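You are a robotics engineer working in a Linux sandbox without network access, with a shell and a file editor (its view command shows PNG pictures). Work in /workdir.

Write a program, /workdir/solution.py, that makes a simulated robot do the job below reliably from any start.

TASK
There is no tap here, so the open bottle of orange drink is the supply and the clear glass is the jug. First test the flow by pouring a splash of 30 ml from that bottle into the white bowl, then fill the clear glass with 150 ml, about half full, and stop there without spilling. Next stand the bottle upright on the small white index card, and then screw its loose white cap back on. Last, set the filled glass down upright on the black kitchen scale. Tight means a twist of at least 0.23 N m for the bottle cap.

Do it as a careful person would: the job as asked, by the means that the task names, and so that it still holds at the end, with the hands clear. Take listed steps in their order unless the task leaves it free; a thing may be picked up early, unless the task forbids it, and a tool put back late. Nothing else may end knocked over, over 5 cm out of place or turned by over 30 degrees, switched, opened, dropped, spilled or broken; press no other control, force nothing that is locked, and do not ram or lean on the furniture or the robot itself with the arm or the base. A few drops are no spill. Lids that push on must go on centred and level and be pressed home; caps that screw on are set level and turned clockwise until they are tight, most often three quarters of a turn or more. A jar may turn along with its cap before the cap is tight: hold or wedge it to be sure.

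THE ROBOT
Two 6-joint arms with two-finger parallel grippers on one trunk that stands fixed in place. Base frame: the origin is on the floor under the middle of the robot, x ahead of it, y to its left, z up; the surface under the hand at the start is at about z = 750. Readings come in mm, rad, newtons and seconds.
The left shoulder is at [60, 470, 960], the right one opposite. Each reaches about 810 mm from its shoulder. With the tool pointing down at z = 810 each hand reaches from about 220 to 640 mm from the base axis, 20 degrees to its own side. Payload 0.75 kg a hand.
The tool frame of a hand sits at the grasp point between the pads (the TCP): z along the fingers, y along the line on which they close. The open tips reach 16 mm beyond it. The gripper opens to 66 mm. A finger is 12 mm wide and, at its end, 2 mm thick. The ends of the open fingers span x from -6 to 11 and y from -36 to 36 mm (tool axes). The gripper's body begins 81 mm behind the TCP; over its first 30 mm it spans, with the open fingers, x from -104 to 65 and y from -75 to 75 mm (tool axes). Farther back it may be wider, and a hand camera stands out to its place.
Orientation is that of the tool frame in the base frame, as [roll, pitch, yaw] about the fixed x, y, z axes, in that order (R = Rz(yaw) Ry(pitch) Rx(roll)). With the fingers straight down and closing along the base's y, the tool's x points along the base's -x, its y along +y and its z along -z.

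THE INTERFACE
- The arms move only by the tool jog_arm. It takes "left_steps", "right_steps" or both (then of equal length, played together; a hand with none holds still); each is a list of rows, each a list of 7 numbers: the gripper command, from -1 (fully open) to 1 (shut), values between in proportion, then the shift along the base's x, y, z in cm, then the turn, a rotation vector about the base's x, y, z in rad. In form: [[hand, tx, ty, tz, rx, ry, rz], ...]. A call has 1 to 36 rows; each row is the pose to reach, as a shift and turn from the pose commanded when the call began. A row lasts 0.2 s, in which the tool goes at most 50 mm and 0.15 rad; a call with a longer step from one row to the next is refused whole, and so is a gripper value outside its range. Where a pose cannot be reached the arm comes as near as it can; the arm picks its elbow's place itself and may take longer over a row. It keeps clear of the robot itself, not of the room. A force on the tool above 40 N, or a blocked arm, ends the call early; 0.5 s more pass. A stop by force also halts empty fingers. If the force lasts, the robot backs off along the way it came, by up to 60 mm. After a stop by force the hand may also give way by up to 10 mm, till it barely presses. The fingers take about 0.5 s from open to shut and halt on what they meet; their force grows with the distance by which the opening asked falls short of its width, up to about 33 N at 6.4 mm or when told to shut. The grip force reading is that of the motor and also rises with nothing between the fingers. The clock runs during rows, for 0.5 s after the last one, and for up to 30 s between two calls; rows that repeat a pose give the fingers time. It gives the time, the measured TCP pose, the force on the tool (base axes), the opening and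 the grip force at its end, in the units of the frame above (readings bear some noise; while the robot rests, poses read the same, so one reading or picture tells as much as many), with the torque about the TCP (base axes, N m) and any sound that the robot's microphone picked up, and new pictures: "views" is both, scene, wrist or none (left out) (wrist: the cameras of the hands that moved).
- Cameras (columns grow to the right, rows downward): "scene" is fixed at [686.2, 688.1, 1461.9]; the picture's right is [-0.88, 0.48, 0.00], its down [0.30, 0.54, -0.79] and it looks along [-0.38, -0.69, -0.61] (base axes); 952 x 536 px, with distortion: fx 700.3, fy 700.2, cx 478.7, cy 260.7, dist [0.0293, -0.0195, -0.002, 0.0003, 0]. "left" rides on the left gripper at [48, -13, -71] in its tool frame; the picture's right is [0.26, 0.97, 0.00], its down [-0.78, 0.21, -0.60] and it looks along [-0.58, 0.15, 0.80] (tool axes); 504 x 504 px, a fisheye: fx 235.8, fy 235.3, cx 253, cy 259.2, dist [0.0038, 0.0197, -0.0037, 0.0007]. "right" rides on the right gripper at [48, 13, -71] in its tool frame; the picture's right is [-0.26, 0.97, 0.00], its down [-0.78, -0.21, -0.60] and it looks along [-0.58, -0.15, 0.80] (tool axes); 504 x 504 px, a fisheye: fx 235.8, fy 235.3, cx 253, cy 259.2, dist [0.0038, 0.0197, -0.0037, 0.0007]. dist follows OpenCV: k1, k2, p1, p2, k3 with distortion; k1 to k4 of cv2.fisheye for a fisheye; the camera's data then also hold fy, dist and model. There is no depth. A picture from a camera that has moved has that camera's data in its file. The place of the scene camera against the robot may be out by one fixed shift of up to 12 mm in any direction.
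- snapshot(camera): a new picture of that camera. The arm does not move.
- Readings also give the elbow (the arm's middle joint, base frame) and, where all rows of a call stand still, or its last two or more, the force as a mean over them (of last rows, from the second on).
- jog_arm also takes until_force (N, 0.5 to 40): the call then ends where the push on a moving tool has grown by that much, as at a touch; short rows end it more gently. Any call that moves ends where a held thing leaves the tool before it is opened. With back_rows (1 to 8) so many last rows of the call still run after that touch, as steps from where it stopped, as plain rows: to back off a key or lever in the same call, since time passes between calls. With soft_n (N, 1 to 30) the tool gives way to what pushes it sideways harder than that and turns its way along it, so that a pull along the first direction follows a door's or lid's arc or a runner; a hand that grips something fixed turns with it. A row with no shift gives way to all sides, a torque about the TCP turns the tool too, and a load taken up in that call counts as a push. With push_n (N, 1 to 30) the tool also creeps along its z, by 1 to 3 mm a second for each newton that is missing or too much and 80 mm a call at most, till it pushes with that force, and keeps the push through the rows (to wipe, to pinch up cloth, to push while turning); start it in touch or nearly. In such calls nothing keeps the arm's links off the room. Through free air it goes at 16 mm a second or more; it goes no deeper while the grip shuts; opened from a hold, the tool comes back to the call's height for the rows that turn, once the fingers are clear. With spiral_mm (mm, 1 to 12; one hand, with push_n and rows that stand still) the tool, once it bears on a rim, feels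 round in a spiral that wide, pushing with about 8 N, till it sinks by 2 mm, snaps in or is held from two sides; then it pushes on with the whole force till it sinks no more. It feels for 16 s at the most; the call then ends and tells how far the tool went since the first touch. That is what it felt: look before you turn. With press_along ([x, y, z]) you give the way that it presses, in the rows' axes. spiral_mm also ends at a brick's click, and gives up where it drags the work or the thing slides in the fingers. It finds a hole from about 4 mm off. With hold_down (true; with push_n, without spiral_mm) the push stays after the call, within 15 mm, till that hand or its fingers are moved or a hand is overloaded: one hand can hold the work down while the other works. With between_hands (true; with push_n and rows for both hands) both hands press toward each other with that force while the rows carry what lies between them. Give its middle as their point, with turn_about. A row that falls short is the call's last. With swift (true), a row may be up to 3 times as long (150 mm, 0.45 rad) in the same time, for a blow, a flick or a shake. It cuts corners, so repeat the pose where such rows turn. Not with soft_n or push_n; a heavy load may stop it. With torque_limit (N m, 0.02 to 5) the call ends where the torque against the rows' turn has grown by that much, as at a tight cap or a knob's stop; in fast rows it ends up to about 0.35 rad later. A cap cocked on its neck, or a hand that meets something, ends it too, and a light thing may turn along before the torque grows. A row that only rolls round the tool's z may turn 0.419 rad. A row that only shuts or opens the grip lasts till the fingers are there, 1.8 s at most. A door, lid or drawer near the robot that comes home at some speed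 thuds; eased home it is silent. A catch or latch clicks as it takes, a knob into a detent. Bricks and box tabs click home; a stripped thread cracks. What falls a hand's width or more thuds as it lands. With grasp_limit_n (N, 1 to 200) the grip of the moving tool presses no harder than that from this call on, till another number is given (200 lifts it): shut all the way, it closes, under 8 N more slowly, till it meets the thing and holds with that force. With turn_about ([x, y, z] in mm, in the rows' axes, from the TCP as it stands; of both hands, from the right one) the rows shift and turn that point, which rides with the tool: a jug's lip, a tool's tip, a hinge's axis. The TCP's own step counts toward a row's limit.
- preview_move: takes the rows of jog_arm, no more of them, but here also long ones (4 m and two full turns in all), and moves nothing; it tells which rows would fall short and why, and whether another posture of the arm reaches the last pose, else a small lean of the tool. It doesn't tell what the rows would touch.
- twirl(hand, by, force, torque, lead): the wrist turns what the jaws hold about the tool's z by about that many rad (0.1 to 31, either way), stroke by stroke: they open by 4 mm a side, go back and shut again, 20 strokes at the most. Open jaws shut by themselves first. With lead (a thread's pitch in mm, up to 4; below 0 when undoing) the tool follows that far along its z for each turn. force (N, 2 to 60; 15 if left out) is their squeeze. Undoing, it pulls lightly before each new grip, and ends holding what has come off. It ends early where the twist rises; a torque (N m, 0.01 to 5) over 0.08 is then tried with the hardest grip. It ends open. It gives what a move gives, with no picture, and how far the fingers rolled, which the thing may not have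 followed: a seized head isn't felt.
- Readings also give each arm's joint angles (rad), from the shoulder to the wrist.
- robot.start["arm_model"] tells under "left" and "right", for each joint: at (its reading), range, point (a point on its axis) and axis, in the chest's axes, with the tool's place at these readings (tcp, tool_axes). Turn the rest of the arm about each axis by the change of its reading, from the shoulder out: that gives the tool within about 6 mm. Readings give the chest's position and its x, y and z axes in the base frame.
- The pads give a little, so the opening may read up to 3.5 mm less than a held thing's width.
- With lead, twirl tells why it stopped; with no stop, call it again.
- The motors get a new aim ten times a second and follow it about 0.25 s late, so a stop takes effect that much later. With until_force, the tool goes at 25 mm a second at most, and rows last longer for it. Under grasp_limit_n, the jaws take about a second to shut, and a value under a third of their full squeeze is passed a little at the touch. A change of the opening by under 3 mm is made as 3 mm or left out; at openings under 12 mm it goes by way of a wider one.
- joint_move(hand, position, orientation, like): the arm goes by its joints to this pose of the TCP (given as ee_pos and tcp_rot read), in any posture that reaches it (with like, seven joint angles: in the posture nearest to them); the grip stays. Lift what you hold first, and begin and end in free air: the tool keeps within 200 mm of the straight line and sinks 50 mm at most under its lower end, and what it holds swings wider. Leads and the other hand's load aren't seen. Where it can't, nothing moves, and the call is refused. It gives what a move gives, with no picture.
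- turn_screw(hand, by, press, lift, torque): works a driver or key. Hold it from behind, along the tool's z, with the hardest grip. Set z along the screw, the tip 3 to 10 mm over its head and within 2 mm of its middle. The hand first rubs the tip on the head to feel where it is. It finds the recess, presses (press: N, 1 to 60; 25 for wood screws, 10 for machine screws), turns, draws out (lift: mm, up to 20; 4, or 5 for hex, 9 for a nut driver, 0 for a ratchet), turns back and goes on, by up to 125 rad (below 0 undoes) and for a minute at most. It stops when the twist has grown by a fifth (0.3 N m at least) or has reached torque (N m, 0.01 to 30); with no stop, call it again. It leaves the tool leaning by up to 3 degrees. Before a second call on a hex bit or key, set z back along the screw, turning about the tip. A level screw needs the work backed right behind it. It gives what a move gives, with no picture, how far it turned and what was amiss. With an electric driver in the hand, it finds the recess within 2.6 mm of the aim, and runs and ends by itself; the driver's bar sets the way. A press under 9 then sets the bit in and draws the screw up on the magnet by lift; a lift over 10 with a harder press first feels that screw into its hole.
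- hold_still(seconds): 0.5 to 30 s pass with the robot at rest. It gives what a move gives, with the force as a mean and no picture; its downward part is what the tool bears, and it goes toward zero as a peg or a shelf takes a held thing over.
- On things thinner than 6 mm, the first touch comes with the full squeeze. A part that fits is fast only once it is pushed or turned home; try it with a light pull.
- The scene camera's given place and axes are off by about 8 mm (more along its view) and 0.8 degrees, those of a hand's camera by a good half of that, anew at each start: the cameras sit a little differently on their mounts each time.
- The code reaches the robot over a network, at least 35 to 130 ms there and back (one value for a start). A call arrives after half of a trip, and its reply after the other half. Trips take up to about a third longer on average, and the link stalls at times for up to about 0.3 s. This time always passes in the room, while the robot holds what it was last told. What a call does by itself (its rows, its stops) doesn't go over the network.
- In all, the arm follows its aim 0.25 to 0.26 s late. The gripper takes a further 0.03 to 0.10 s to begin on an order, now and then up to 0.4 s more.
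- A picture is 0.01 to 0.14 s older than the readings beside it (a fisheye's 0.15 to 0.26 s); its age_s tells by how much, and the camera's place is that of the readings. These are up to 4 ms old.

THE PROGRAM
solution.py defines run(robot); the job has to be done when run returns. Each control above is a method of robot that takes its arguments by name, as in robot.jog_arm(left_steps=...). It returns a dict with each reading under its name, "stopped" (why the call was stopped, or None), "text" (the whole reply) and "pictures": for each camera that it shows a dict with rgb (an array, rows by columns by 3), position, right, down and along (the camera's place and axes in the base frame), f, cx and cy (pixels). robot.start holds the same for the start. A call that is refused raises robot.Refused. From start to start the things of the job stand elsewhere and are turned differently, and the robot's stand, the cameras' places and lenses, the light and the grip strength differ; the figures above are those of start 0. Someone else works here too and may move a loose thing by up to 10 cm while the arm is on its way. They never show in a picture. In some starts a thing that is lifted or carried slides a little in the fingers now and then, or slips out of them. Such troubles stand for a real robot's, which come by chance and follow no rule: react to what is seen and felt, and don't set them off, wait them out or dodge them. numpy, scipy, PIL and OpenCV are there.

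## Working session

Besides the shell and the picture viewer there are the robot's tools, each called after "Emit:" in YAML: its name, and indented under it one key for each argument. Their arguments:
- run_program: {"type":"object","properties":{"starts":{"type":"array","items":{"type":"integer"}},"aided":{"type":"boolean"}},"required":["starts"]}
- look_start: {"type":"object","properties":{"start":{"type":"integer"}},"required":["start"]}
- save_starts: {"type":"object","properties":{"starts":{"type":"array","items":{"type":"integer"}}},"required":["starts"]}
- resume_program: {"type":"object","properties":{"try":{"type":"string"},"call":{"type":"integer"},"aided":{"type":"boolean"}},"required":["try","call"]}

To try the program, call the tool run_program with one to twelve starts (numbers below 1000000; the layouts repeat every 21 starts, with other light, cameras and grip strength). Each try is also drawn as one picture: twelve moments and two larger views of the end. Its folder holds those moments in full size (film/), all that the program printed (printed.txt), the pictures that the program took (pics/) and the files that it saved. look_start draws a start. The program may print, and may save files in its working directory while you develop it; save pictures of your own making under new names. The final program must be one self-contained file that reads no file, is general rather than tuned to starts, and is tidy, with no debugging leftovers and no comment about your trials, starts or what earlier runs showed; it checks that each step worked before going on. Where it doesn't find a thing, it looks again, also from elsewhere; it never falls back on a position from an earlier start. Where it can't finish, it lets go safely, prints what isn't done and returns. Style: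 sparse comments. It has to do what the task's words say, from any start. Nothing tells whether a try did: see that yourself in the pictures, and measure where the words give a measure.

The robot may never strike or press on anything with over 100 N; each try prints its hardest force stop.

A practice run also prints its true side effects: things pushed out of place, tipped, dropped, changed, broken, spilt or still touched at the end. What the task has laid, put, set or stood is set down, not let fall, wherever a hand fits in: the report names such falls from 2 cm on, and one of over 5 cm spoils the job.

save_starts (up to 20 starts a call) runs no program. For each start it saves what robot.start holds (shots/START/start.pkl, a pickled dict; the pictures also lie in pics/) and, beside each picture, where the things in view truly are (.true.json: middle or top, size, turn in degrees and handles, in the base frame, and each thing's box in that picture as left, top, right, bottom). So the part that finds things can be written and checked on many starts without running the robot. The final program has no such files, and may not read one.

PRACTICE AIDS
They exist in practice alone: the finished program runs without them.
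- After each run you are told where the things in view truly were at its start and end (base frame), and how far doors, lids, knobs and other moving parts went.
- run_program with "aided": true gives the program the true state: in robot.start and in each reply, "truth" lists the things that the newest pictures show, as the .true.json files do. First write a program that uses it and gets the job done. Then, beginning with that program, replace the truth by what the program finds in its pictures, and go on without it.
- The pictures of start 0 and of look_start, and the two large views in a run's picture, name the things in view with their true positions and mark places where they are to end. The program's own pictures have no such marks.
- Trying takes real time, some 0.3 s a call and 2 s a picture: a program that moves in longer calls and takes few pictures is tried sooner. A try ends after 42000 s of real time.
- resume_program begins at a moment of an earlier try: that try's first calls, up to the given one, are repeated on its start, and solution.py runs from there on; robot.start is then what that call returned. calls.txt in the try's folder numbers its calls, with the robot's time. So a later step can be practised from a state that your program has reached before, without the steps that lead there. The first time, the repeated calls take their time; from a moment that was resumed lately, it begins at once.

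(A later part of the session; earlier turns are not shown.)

Emit:
run_program:
  starts: [22,24,25,7,33]
  aided: true

```text
start 22: the program ran to its end; ended at 399 s after 239 calls; force stops 0; side effects: none; picture: runs/019_start22/film.png
truly, at the start (base frame, mm): sports drink bottle middle [504.0, -92.0, 852.0], turned 81.0 degrees; cereal bowl middle [391.0, 302.0, 784.0], turned -125.0 degrees; tumbler middle [512.0, 10.0, 796.0], turned -7.0 degrees; index card middle [480.0, -200.0, 751.0], turned -90.0 degrees; kitchen scale middle [332.0, 57.0, 759.0], turned -6.0 degrees; bottle cap middle [380.0, -140.0, 757.0], turned -90.0 degrees; kitchen scale tare button middle [377.0, -35.0, 769.0], slid to -0.0 (shut 0.0, open 2.0); paracord middle [580.0, 153.0, 753.0]; shaker lid middle [626.0, 236.0, 831.0], turned -52.0 degrees; pepper dial middle [626.0, 236.0, 830.0], turned to 90.0 degrees (shut 0.0, open 90.0); paracord middle [603.0, -315.0, 753.0]
truly, at the end (base frame, mm): sports drink bottle middle [465.0, -195.0, 854.0], turned 76.0 degrees; cereal bowl middle [391.0, 302.0, 784.0], turned -125.0 degrees; tumbler middle [472.0, -11.0, 796.0], turned -11.0 degrees; index card middle [480.0, -200.0, 751.0], turned -90.0 degrees; kitchen scale middle [332.0, 57.0, 759.0], turned -6.0 degrees; bottle cap middle [465.0, -195.0, 952.0], turned -19.0 degrees; paracord offcut middle [521.0, -456.0, 752.0]; paracord offcut middle [516.0, 526.0, 752.0]; shaker lid middle [626.0, 236.0, 831.0], turned -52.0 degrees; pepper dial middle [626.0, 236.0, 830.0], turned to 90.0 degrees (shut 0.0, open 90.0); paracord middle [603.0, -315.0, 753.0]; pepper shaker middle [626.0, 236.0, 791.0], turned -52.0 degrees; shaker lid middle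 [656.0, 198.0, 831.0], turned -70.0 degrees; salt dial middle [657.0, 198.0, 830.0], turned to 0.0 degrees (shut 0.0, open 90.0); candle lid middle [750.0, -400.0, 791.0], turned -90.0 degrees; cord lock middle [585.0, -669.0, 756.0], turned -75.0 degrees
truly, parts that move: kitchen scale tare button slides from 0 (shut) to 2 (open) mm: -0 at the start, -0 to -0 on the way, -0 at the end; pepper dial turns from 0 (shut) to 90 (open) degrees: 90 at the start, 90 to 90 on the way, 90 at the end; salt dial turns from 0 (shut) to 90 (open) degrees: 0 at the start, 0 to 0 on the way, 0 at the end; left sunglasses arm turns from 0 (shut) to 82 (open) degrees: -0 at the start, -0 to -0 on the way, -0 at the end; right sunglasses arm turns from 0 (shut) to 90 (open) degrees: 0 at the start, 0 to 0 on the way, 0 at the end; spark wheel turns from 0 (shut) to 360 (open) degrees: 0 at the start, 0 to 0 on the way, 0 at the end; green plunger slides from 0 (shut) to 4 (open) mm: -0 at the start, -0 to -0 on the way, -0 at the end

start 24: the program ran to its end; ended at 244 s after 157 calls; force stops 1, the hardest at 40 N; side effects: orange drink is still touched; orange drink/cap is still touched; picture: runs/019_start24/film.png
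truly, at the start (base frame, mm): sports drink bottle middle [539.0, 12.0, 852.0], turned -9.0 degrees; cereal bowl middle [369.0, 358.0, 784.0], turned 36.0 degrees; tumbler middle [536.0, 209.0, 796.0], turned -169.0 degrees; index card middle [527.0, -141.0, 751.0], turned 92.0 degrees; kitchen scale middle [365.0, 120.0, 759.0], turned -90.0 degrees; kitchen scale tare button middle [279.0, 65.0, 769.0], slid to -0.0 (shut 0.0, open 2.0); black plunger middle [624.0, -572.0, 756.0], slid to -0.0 (shut 0.0, open 4.0); cord lock middle [635.0, -569.0, 756.0], turned -75.0 degrees; bottle cap middle [430.0, -40.0, 757.0], turned -90.0 degrees
truly, at the end (base frame, mm): sports drink bottle middle [530.0, -139.0, 858.0], turned -17.0 degrees; cereal bowl middle [369.0, 358.0, 784.0], turned 36.0 degrees; tumbler middle [536.0, 209.0, 796.0], turned -169.0 degrees; index card middle [527.0, -141.0, 751.0], turned 92.0 degrees; kitchen scale middle [365.0, 120.0, 759.0], turned -90.0 degrees; bottle cap middle [526.0, -138.0, 959.0], turned -144.0 degrees; paracord middle [653.0, -215.0, 753.0]; beaded sleeve middle [725.0, -151.0, 758.0], turned 130.0 degrees; paracord offcut middle [571.0, -356.0, 752.0]; right sunglasses arm middle [761.0, 6.0, 773.0], turned to 0.0 degrees (shut 0.0, open 90.0); candle lid middle [800.0, -300.0, 791.0], turned -90.0 degrees; bottle cap middle [883.0, -67.0, 950.0], turned -110.0 degrees; candle tin middle [800.0, -300.0, 771.0], turned -90.0 degrees; sports drink bottle middle [883.0, -67.0, 852.0], turned -110.0 degrees; left sunglasses arm middle [746.0, 126.0, 773.0], turned to -0.0 degrees (shut 0.0, open 82.0); sunglasses middle [820.0, 76.0, 771.0], turned -82.0 degrees
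truly, parts that move: kitchen scale tare button slides from 0 (shut) to 2 (open) mm: -0 at the start, -0 to -0 on the way, -0 at the end; black plunger slides from 0 (shut) to 4 (open) mm: -0 at the start, -0 to -0 on the way, -0 at the end; pepper dial turns from 0 (shut) to 90 (open) degrees: 90 at the start, 90 to 90 on the way, 90 at the end; salt dial turns from 0 (shut) to 90 (open) degrees: 0 at the start, 0 to 0 on the way, 0 at the end; right sunglasses arm turns from 0 (shut) to 90 (open) degrees: 0 at the start, 0 to 0 on the way, 0 at the end; left sunglasses arm turns from 0 (shut) to 82 (open) degrees: -0 at the start, -0 to -0 on the way, -0 at the end
ended by exception

start 25: the program ran to its end; ended at 311 s after 173 calls; force stops 0; side effects: none; picture: runs/019_start25/film.png
truly, at the start (base frame, mm): sports drink bottle middle [561.0, -68.0, 852.0], turned 3.0 degrees; cereal bowl middle [474.0, 212.0, 784.0], turned -2.0 degrees; tumbler middle [552.0, 79.0, 796.0], turned -87.0 degrees; index card middle [545.0, -216.0, 751.0], turned 93.0 degrees; kitchen scale middle [365.0, 20.0, 759.0], turned -90.0 degrees; kitchen scale tare button middle [279.0, -35.0, 769.0], slid to -0.0 (shut 0.0, open 2.0); bottle cap middle [430.0, -140.0, 757.0], turned -90.0 degrees
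truly, at the end (base frame, mm): sports drink bottle middle [537.0, -198.0, 854.0], turned -5.0 degrees; cereal bowl middle [474.0, 212.0, 784.0], turned -2.0 degrees; tumbler middle [391.0, 24.0, 814.0], turned -96.0 degrees; index card middle [545.0, -216.0, 751.0], turned 93.0 degrees; kitchen scale middle [365.0, 20.0, 759.0], turned -90.0 degrees; bottle cap middle [359.0, -437.0, 757.0], turned -128.0 degrees; paracord offcut middle [571.0, -456.0, 752.0]; paracord offcut middle [566.0, 526.0, 752.0]; shaker lid middle [677.0, 235.0, 831.0], turned -52.0 degrees; pepper dial middle [676.0, 236.0, 830.0], turned to 90.0 degrees (shut 0.0, open 90.0); paracord middle [653.0, -315.0, 753.0]; pepper shaker middle [677.0, 235.0, 791.0], turned -52.0 degrees; shaker lid middle [706.0, 198.0, 831.0], turned -70.0 degrees; salt dial middle [707.0, 198.0, 830.0], turned to 0.0 degrees (shut 0.0, open 90.0)
truly, parts that move: kitchen scale tare button slides from 0 (shut) to 2 (open) mm: -0 at the start, -0 to -0 on the way, -0 at the end; pepper dial turns from 0 (shut) to 90 (open) degrees: 90 at the start, 90 to 90 on the way, 90 at the end; salt dial turns from 0 (shut) to 90 (open) degrees: 0 at the start, 0 to 0 on the way, 0 at the end; left sunglasses arm turns from 0 (shut) to 82 (open) degrees: -0 at the start, -0 to -0 on the way, -0 at the end; right sunglasses arm turns from 0 (shut) to 90 (open) degrees: 0 at the start, 0 to 0 on the way, 0 at the end; gas lever slides from 0 (shut) to 3 (open) mm: -0 at the start, -0 to -0 on the way, -0 at the end; spark wheel turns from 0 (shut) to 360 (open) degrees: 0 at the start, 0 to 0 on the way, 0 at the end; green plunger slides from 0 (shut) to 4 (open) mm: -0 at the start, -0 to -0 on the way, -0 at the end

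start 7: the program ran to its end; ended at 180 s after 120 calls; force stops 0; side effects: orange drink is still touched; picture: runs/019_start7/film.png
truly, at the start (base frame, mm): sports drink bottle middle [543.0, 34.0, 852.0], turned 25.0 degrees; cereal bowl middle [447.0, 344.0, 784.0], turned -22.0 degrees; tumbler middle [543.0, 183.0, 796.0], turned 89.0 degrees; index card middle [532.0, -135.0, 751.0], turned 3.0 degrees; kitchen scale middle [345.0, 102.0, 759.0], turned 84.0 degrees; kitchen scale tare button middle [436.0, 147.0, 769.0], slid to -0.0 (shut 0.0, open 2.0); black plunger middle [624.0, -571.0, 756.0], slid to -0.0 (shut 0.0, open 4.0); cord lock middle [635.0, -569.0, 756.0], turned -75.0 degrees; bottle cap middle [430.0, -40.0, 757.0], turned -90.0 degrees
truly, at the end (base frame, mm): sports drink bottle middle [449.0, -51.0, 1086.0], turned -6.0 degrees; cereal bowl middle [447.0, 344.0, 784.0], turned -22.0 degrees; tumbler middle [543.0, 183.0, 796.0], turned 89.0 degrees; index card middle [532.0, -135.0, 751.0], turned 3.0 degrees; kitchen scale middle [345.0, 102.0, 759.0], turned 84.0 degrees; shaker lid middle [676.0, 336.0, 831.0], turned -52.0 degrees; pepper dial middle [676.0, 336.0, 830.0], turned to 90.0 degrees (shut 0.0, open 90.0); shaker lid middle [706.0, 298.0, 831.0], turned -70.0 degrees; salt dial middle [707.0, 298.0, 830.0], turned to 0.0 degrees (shut 0.0, open 90.0); pepper shaker middle [676.0, 336.0, 791.0], turned -52.0 degrees; paracord offcut middle [566.0, 626.0, 752.0]; bottle cap middle [430.0, -40.0, 757.0], turned -90.0 degrees; salt shaker middle [706.0, 298.0, 791.0], turned -70.0 degrees; paracord middle [630.0, 253.0, 753.0]; kitchen scale tare button middle [436.0, 147.0, 769.0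], slid to -0.0 (shut 0.0, open 2.0)
truly, parts that move: kitchen scale tare button slides from 0 (shut) to 2 (open) mm: -0 at the start, -0 to -0 on the way, -0 at the end; black plunger slides from 0 (shut) to 4 (open) mm: -0 at the start, -0 to -0 on the way, -0 at the end; pepper dial turns from 0 (shut) to 90 (open) degrees: 90 at the start, 90 to 90 on the way, 90 at the end; salt dial turns from 0 (shut) to 90 (open) degrees: 0 at the start, 0 to 0 on the way, 0 at the end; left sunglasses arm turns from 0 (shut) to 82 (open) degrees: -0 at the start, -0 to -0 on the way, -0 at the end; right sunglasses arm turns from 0 (shut) to 90 (open) degrees: 0 at the start, 0 to 0 on the way, 0 at the end
ended by exception

start 33: the program ran to its end; ended at 277 s after 190 calls; force stops 0; side effects: none; picture: runs/019_start33/film.png
truly, at the start (base frame, mm): sports drink bottle middle [481.0, -28.0, 852.0], turned -91.0 degrees; cereal bowl middle [338.0, 252.0, 784.0], turned 100.0 degrees; tumbler middle [490.0, 94.0, 796.0], turned 102.0 degrees; index card middle [476.0, -255.0, 751.0], turned -44.0 degrees; kitchen scale middle [337.0, 27.0, 759.0], turned 0.0 degrees; bottle cap middle [380.0, -140.0, 757.0], turned -90.0 degrees; kitchen scale tare button middle [392.0, -59.0, 769.0], slid to -0.0 (shut 0.0, open 2.0); paracord middle [603.0, -315.0, 753.0]
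truly, at the end (base frame, mm): sports drink bottle middle [477.0, -66.0, 852.0], turned -88.0 degrees; cereal bowl middle [338.0, 252.0, 784.0], turned 100.0 degrees; tumbler middle [490.0, 94.0, 796.0], turned 102.0 degrees; index card middle [476.0, -255.0, 751.0], turned -44.0 degrees; kitchen scale middle [337.0, 27.0, 759.0], turned 0.0 degrees; kitchen scale tare button middle [392.0, -59.0, 769.0], slid to -0.0 (shut 0.0, open 2.0); bottle cap middle [380.0, -140.0, 757.0], turned -90.0 degrees; paracord offcut middle [516.0, 526.0, 752.0]; shaker lid middle [627.0, 235.0, 831.0], turned -52.0 degrees; pepper dial middle [626.0, 236.0, 830.0], turned to 90.0 degrees (shut 0.0, open 90.0); paracord middle [580.0, 153.0, 753.0]; right sunglasses arm middle [711.0, -94.0, 773.0], turned to 0.0 degrees (shut 0.0, open 90.0); left sunglasses arm middle [696.0, 26.0, 773.0], turned to -0.0 degrees (shut 0.0, open 82.0); paracord middle [603.0, -315.0, 753.0]; beaded sleeve middle [675.0, -251.0, 758.0], turned 130.0 degrees; shaker lid middle [656.0, 198.0, 831.0], turned -70.0 degrees
truly, parts that move: kitchen scale tare button slides from 0 (shut) to 2 (open) mm: -0 at the start, -0 to -0 on the way, -0 at the end; pepper dial turns from 0 (shut) to 90 (open) degrees: 90 at the start, 90 to 90 on the way, 90 at the end; salt dial turns from 0 (shut) to 90 (open) degrees: 0 at the start, 0 to 0 on the way, 0 at the end; left sunglasses arm turns from 0 (shut) to 82 (open) degrees: -0 at the start, -0 to -0 on the way, -0 at the end; right sunglasses arm turns from 0 (shut) to 90 (open) degrees: 0 at the start, 0 to 0 on the way, 0 at the end
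ended by exception
```

```bash
cd /workdir; ls; wc -l src/*.py dev/*.py
```

```text
dev
pics
runs
shots
solution.py
src
start0
tmp
view
   397 src/a_arm.py
   328 src/b_vision.py
   420 src/c_job.py
     5 dev/build.py
    36 dev/cam.py
    17 dev/crop.py
    15 dev/e1.py
    11 dev/e2.py
    17 dev/e3.py
    21 dev/e4.py
    15 dev/e5.py
    38 dev/e6.py
    66 dev/e7.py
    54 dev/e8.py
    51 dev/f1.py
    21 dev/f2.py
    15 dev/f3.py
    74 dev/fake.py
    25 dev/fitk.py
    33 dev/harness.py
    18 dev/lay.py
   196 dev/lib0.py
    50 dev/log.py
    10 dev/mont.py
    50 dev/off.py
    19 dev/plot.py
    14 dev/sheet.py
     5 dev/short.py
     6 dev/t1.py
    24 dev/t10.py
    64 dev/t11.py
    21 dev/t12.py
    10 dev/t13.py
    28 dev/t14.py
     9 dev/t15.py
    16 dev/t16.py
     9 dev/t17.py
    13 dev/t18.py
    14 dev/t19.py
     7 dev/t2.py
    12 dev/t20.py
    22 dev/t21.py
    14 dev/t22.py
     6 dev/t3.py
     9 dev/t4.py
    21 dev/t5.py
     9 dev/t6.py
    18 dev/t7.py
    22 dev/t8.py
    20 dev/t9.py
    14 dev/tab.py
     8 dev/trace.py
     9 dev/trace2.py
  2426 total
```

```bash
cd /workdir; cat src/a_arm.py
```

```text
"""Pour 30 ml into the bowl and 150 ml into the glass, cap the bottle on the card, set the glass on the scale.

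Lengths are in mm and angles in rad, in the base frame, unless a name says otherwise.
"""
import re
from collections import namedtuple

import cv2
import numpy as np
from scipy.ndimage import map_coordinates
from scipy.spatial.transform import Rotation

TABLE = 750.0
UP = np.array([0.0, 0.0, 1.0])


class Trouble(Exception):
    """A step did not work and could not be mended."""


class Lost(Trouble):
    """A held thing has left the fingers."""


class Slid(Trouble):
    """A held thing has slid so far that it has to be gripped anew."""


def rot(vector):
    return Rotation.from_rotvec(np.array(vector, float)).as_matrix()


def rotvec(matrix):
    return Rotation.from_matrix(matrix).as_rotvec()


def rot_y(angle):
    return rot([0, angle, 0])


def rot_z(angle):
    return rot([0, 0, angle])


def tilt_to(up):
    return Rotation.align_vectors([up], [UP])[0].as_matrix()


def heading(angle):
    return np.array([np.cos(angle), np.sin(angle), 0.0])


def at(xy, z):
    return np.array([xy[0], xy[1], z], float)


def span(a, b):
    return float(np.hypot(a[0] - b[0], a[1] - b[1]))


def tool(yaw, pitch, roll=0.0):
    """Fingers along yaw, pitched below the horizontal; the camera is below at roll 0 and on top at roll pi."""
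    z = heading(yaw) * np.cos(pitch) - UP * np.sin(pitch)
    y = heading(yaw + np.pi / 2)
    return np.stack([np.cross(y, z), y, z], 1) @ rot_z(roll)


def ease(count):
    u = np.arange(1, count + 1) / count
    return 0.6 * u + 0.4 * u * u * (3 - 2 * u)


class Arm:
    """Moves one arm along joint paths, commanding ahead of each joint's sag and friction."""

    UPPER, KINK, FORE, HAND = np.hypot(60, 300), np.arctan2(60, 300), 300.0, 199.7
    LOW = np.array([-3.0, -1.8, 0.3, -3.0, 0.06, -2.9])
    HIGH = np.array([3.0, 1.215, 3.05, 3.0, 2.17, 2.9])
    STIFFNESS = np.array([145e3, 220e3])
    EASY_REACH = 545.0
    CLEAR = TABLE + 235
    PARKED = np.array([0.1, 0.1, 1.3, 0.0, 1.7, 0.0])
    BALLS = np.array([[x, 0, -96] for x in (-84, -50, 0, 45)] + [[48, 0, -87], [0, 0, -150], [0, 0, -200]]
                     + [[3, s * y, z] for y, z in ((30, -96), (56, -96), (44, -50), (38, -22), (34, 4)) for s in (-1, 1)])
    RADII = np.array([22.0] * 13 + [15.0] * 2 + [9.0] * 2)

    def __init__(self, bot, name):
        self.bot, self.name = bot, name
        self.side = 1.0 if name == 'right' else -1.0
        start = bot.state
        self.shoulder = np.array(start['chest position']) + start['arm_model'][name]['point'][1]
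        self.sag = np.array([0.0, 0.025, 0.006, 0.0, 0.003, 0.0])
        self.friction = np.array([0.003, 0.021, 0.008, 0.003, 0.006, 0.003])
        self.aim = self.q
        self.grip = -1.0
        self.load = 0.0
        self.held_width = None

    def read(self, what):
        return np.array(self.bot.state[f'{self.name}_{what}'], float)

    @property
    def q(self):
        return np.delete(self.read('joint angles'), 2)

    @property
    def p(self):
        return self.forward(self.q)[0]

    @property
    def R(self):
        return self.forward(self.q)[1]

    @property
    def opening(self):
        return float(self.read('grip_width'))

    def forward(self, q):
        base = rot_z(self.side * q[0])
        fore = base @ rot_y(q[1] + q[2])
        elbow = self.shoulder + base @ rot_y(q[1]) @ [60, 0, 300]
        R = fore @ rot_z(self.side * q[3]) @ rot_y(q[4]) @ rot_z(self.side * q[5])
        return elbow + fore[:, 2] * self.FORE + R[:, 2] * self.HAND, R, elbow

    def inverse(self, p, R):
        w = p - R[:, 2] * self.HAND - self.shoulder
        cos = np.clip((w @ w - self.UPPER ** 2 - self.FORE ** 2) / (2 * self.UPPER * self.FORE), -1, 1)
        bend = np.arccos(cos)
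        lift = np.arctan2(np.hypot(w[0], w[1]), w[2]) - np.arctan2(self.FORE * np.sin(bend), self.UPPER + self.FORE * cos)
        return self.with_wrist([self.side * np.arctan2(w[1], w[0]), lift - self.KINK, bend + self.KINK], R)

    def with_wrist(self, q, R):
        M = (rot_z(self.side * q[0]) @ rot_y(q[1] + q[2])).T @ R
        wrist = [self.side * np.arctan2(M[1, 2], M[0, 2]), np.arccos(np.clip(M[2, 2], -1, 1)),
                 self.side * np.arctan2(M[2, 1], -M[2, 0])]
        return np.r_[q[:3], wrist]

    def bearing(self, p):
        return float(np.arctan2(p[1] - self.shoulder[1], p[0] - self.shoulder[0]))

    def reach(self, p, R):
        return float(np.linalg.norm(p - R[:, 2] * self.HAND - self.shoulder))

    def can(self, p, R, reach=EASY_REACH):
        q = self.inverse(p, R)
        return self.reach(p, R) <= reach and bool(np.all(q > self.LOW) and np.all(q < self.HIGH))

    def lowest(self, p, R):
        return ((p + self.BALLS @ R.T)[:, 2] - self.RADII).min()

    def room(self, p, R, place, radius, top):
        """The gap between the hand and an upright cylinder."""
        balls = p + self.BALLS @ R.T
        aside = np.hypot(balls[:, 0] - place[0], balls[:, 1] - place[1]) - radius
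        return float((np.hypot(np.maximum(aside, 0), np.maximum(balls[:, 2] - top, 0)) - self.RADII).min())

    def room_to(self, p, R, other):
        """The gap between this hand and the other one as it stands."""
        mine, theirs = p + self.BALLS @ R.T, other.p + self.BALLS @ other.R.T
        return float((np.linalg.norm(mine[:, None] - theirs, axis=2) - self.RADII[:, None] - self.RADII).min())

    def yielding(self, q, force):
        """How far the joints give way to a downward force on the tool."""
        p, _, elbow = self.forward(q)
        levers = np.array([span(p, self.shoulder), span(p, self.shoulder) - span(elbow, self.shoulder)])
        return np.r_[0, force * levers / self.STIFFNESS, 0, 0, 0]

    def take_over(self):
        """Make the commanded pose a known one."""
        p, R, _ = self.forward(self.q - self.sag)
        self.bot.call('joint_move', hand=self.name, position=p.tolist(),
                      orientation=Rotation.from_matrix(R).as_euler('xyz').tolist(), like=self.read('joint angles').tolist())
        self.aim = self.inverse(p, R)

    def send(self, aims, **options):
        """Command these joint angles, a row each; gives the reason for a stop, or None."""
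        rows, last = [], self.aim
        for aim in aims:
            (a, A, _), (b, B, _) = self.forward(last), self.forward(aim)
            count = int(max(np.linalg.norm(b - a) / 46, np.linalg.norm(rotvec(B @ A.T)) / 0.135)) + 1
            rows += [last + (aim - last) * (i + 1) / count for i in range(count)]
            last = aim
        for first in range(0, len(rows), 36):
            p0, R0, _ = self.forward(self.aim)
            poses = [self.forward(q) for q in rows[first:first + 36]]
            steps = [[self.grip, *((p - p0) / 10).tolist(), *rotvec(R @ R0.T).tolist()] for p, R, _ in poses]
            reply = self.bot.call('jog_arm', **{f'{self.name}_steps': steps}, **options)
            stopped = reply['stopped']
            short = reply.get(f'{self.name} hand out of reach, approached as far as the arm can') or ''
            done = int(re.findall(r'row (\d+)', short)[-1]) if 'would meet' in short else len(steps)
            self.aim = self.q if stopped else rows[first + done - 1]
            self.check_hold(stopped or '')
            if stopped or done < len(steps):
                return stopped or short
        return None

    def check_hold(self, stopped):
        if self.held_width is None:
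            return
        if 'held thing left' in stopped or self.opening < self.held_width - 10:
            raise Lost(f'the {self.name} hand lost what it held')
        if self.opening < self.held_width - 1.8:
            self.held_width = self.opening
            raise Slid(f'what the {self.name} hand holds has slid')

    def follow(self, path, press=0.0, learn=True, lean=0, rest=1, **options):
        """Follow joint angles. press: newtons downward; lean: the way that shoulder and elbow both push."""
        start, way = self.q, np.zeros(6)
        passed, aims = start.copy(), []
        for q in path:
            moved = np.abs(q - passed) > 0.0012
            way[moved], passed[moved] = np.sign(q - passed)[moved], q[moved]
            if lean:
                way[1:3] = lean
            if press:
                way[1], way[2] = 1, way[2] or 1
            aim = q - self.sag - self.yielding(q, self.load - press) + way * self.friction
            aims.append(np.where(way == 0, self.aim, aim))
        stopped = self.send(aims + aims[-1:] * rest, **options)
        if learn and not stopped and not press:
            error = self.q - path[-1]
            valid = (way != 0) & ((np.abs(self.q - start) > 0.001) | (error * way < 0)) & (np.abs(error) < 0.04)
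            self.sag += 0.55 * error * valid
            self.friction = np.maximum(self.friction - 0.25 * error * way * valid, 0.001)
        return stopped

    def straight(self, p, R, step, turn, about):
        p0, R0, _ = self.forward(self.q)
        w = rotvec(R @ R0.T)
        a, b = p0 + R0 @ about, p + R @ about
        path = []
        for u in ease(int(max(np.linalg.norm(b - a) / step, np.linalg.norm(w) / turn)) + 1):
            Ru = rot(w * u) @ R0
            path.append(self.inverse(a + (b - a) * u - Ru @ about, Ru))
        if np.any(path[-1] < self.LOW) or np.any(path[-1] > self.HIGH):
            raise Trouble(f'the {self.name} hand cannot reach {np.round(p).tolist()}')
        return path

    def line(self, p, R=None, step=25.0, turn=0.08, within=4.0, about=(0, 0, 0), **options):
        """A straight move through free air; step and turn are per row of 0.2 s."""
        R = self.R if R is None else R
        for attempt in range(4):
            stopped = self.follow(self.straight(p, R, step, turn, np.array(about, float)), **options)
            if stopped:
                if attempt >= 2:
                    raise Trouble(f'the {self.name} arm was stopped: {stopped}')
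                step, turn = step / 2, turn / 2
            elif np.linalg.norm(self.p - p) < within and np.linalg.norm(rotvec(R @ self.R.T)) < 0.01 * within:
                return
        if np.linalg.norm(self.p - p) > 15:
            raise Trouble(f'the {self.name} arm did not arrive')

    def raised(self, q):
        """These joint angles, with the shoulder turned up until the hand is above everything on the table."""
        q, R = np.array(q, float), self.forward(q)[1]
        for _ in range(4):
            p = self.forward(q)[0]
            missing = self.CLEAR - self.lowest(p, R)
            if missing > 0.5:
                q = self.with_wrist(q - [0, missing / span(p - R[:, 2] * self.HAND, self.shoulder), 0, 0, 0, 0], R)
        return q

    def swing(self, q, step=0.11, shape=np.array, **options):
        """A move by the joints; shape may alter the angles along the way."""
        for _ in range(3):
            start = self.q
            path = [shape(start + (q - start) * u) for u in ease(int(np.abs(q - start).max() / step) + 1)]
            stopped = self.follow(path, **options)
            if not stopped:
                return
            step /= 2
        raise Trouble(f'the {self.name} arm was stopped: {stopped}')

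    def lifted(self, q):
        """Like raised, but the wrist keeps its angles."""
        p, R, _ = self.forward(q)
        missing = max(self.CLEAR - self.lowest(p, R), 0)
        return q - [0, missing / max(span(p, self.shoulder), 150), 0, 0, 0, 0]

    def travel(self, q):
        """Up, over everything and down to these joint angles, with nothing in the hand that could spill."""
        up, over = self.raised(self.q), self.raised(q)
        if np.abs(up - self.q).max() > 0.005:
            self.swing(up, 0.06, lean=-1)
        self.draw_in(self.EASY_REACH)
        self.swing(over, shape=self.lifted)
        if np.abs(over - q).max() > 0.005:
            self.swing(q, 0.05)

    def park(self):
        self.travel(self.PARKED)

    def stretch(self, p, R):
        """Near full stretch, shoulder and elbow turning against each other read as a large force: go up and over."""
        def level(q):
            return self.with_wrist(q, R)

        for _ in range(2):
            start, goal = self.q, self.inverse(p, R)
            goal = level(np.minimum(goal, self.HIGH))
            shoulder, elbow = (goal - start)[1:3]
            if shoulder * elbow < 0 and abs(elbow) > 0.02:
                over = level([goal[0], min(start[1], goal[1]), min(start[2], goal[2])])
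                self.swing(over, 0.05, level, lean=-1)
                if np.abs(self.q - over).max() > 0.07:
                    raise Trouble(f'the {self.name} arm does not rise')
                shoulder = 1
            self.swing(goal, 0.04, level, lean=np.sign(shoulder))
            if np.linalg.norm(self.p - self.forward(goal)[0]) < 4:
                return

    def draw_in(self, reach, height=None):
        p, R = at(self.p, height or self.p[2]), self.R
        if self.reach(p, R) > reach + 10:
            wrist = p - R[:, 2] * self.HAND - self.shoulder
            self.stretch(p - at(wrist, 0) * (1 - np.sqrt(reach ** 2 - wrist[2] ** 2) / np.hypot(*wrist[:2])), R)
        elif height:
            self.line(p, step=18)

    def burden(self, q):
        """The shoulder's work, as a distance. Beyond about 590 it can hold the load but not raise it."""
        p, R, _ = self.forward(q)
        return (p - R[:, 2] * (self.HAND - 98) - self.shoulder) @ heading(self.side * q[0]) + 39 * (self.load - 2.8)

    def pick_up(self, rise):
        """Lift straight up or, far out, by the elbow, which is strong enough at any distance."""
        R, top, path = self.R, self.p[2] + rise, [self.q]
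        if self.burden(self.q) < 560:
            return self.line(at(self.p, top), step=6, within=6)
        for row in range(1, 30):
            if self.forward(path[-1])[0][2] < top:
                path.append(self.with_wrist(path[-1] - [0, 0, min(0.005 * row, 0.02), 0, 0, 0], R))
        self.follow(path, learn=False, lean=-1)

    def folded(self, turn, bearing):
        """The joint angles with the hand turned outward by so much and the TCP on this bearing."""
        q = self.with_wrist(self.q, rot_z(-self.side * turn) @ self.R)
        return q + [self.side * (bearing - self.bearing(self.forward(q)[0])), 0, 0, 0, 0, 0]

    def hoist(self, height, room):
        """Raise a load that hangs clear of the table, folding the hand in where the shoulder needs that.

        room(p) tells how free a place on the way is.
        """
        for limit in (572, 545, 520):
            start = self.bearing(self.p)
            turn = next((turn for turn in np.arange(0, 1.6, 0.1) if self.burden(self.folded(turn, start)) < limit), 1.6)
            if turn:
                ways = [[self.folded(turn * u, start + aside * u) for u in ease(int(turn / 0.07) + 1)]
                        for aside in sorted(np.arange(-0.3, 0.31, 0.05), key=abs)]
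                self.follow(max(ways, key=lambda way: sum(room(self.forward(q)[0]) for q in way)), learn=False, lean=-1)
            q, R = self.q, self.R
            self.follow([self.with_wrist(q - [0, rise, 0, 0, 0, 0], R) for rise in (0.01, 0.025, 0.04, 0.05)], learn=False, lean=-1)
            if q[1] - self.q[1] > 0.028:
                self.draw_in(505, height)
                return
        raise Trouble(f'the {self.name} arm cannot raise the load')

    def lower(self, floor, step=4.0):
        """Go down until something bears the hand, at most to this height; gives whether it did."""
        p, R = self.p, self.R
        for z in np.arange(p[2] - step, floor - step, -step):
            stopped = self.follow([self.inverse(at(p, z), R)], learn=False, lean=1)
            if stopped or self.p[2] - z > 7:
                self.relax()
                return True
        return False

    def relax(self):
        """Stay here, pressing no more than the hand's load does."""
        self.send([self.q - self.sag] * 2)

    def set_opening(self, width, **options):
        self.grip = float(np.clip(1 - width / 33, -1, 1))
        self.send([self.aim] * 4, **options)
        return self.opening

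    def release(self, width=66.0):
        self.held_width, self.load = None, 0.0
        self.set_opening(width)


class Bot:
    """The robot's newest readings and its two arms."""

    def __init__(self, robot):
        self.robot = robot
        self.state = dict(robot.start)
        self.left, self.right = Arm(self, 'left'), Arm(self, 'right')

    def call(self, control, **arguments):
        try:
            reply = getattr(self.robot, control)(**arguments)
        except self.robot.Refused as refusal:
            raise Trouble(f'{control} was refused: {refusal}') from refusal
        self.state.update(reply)
        return reply
```

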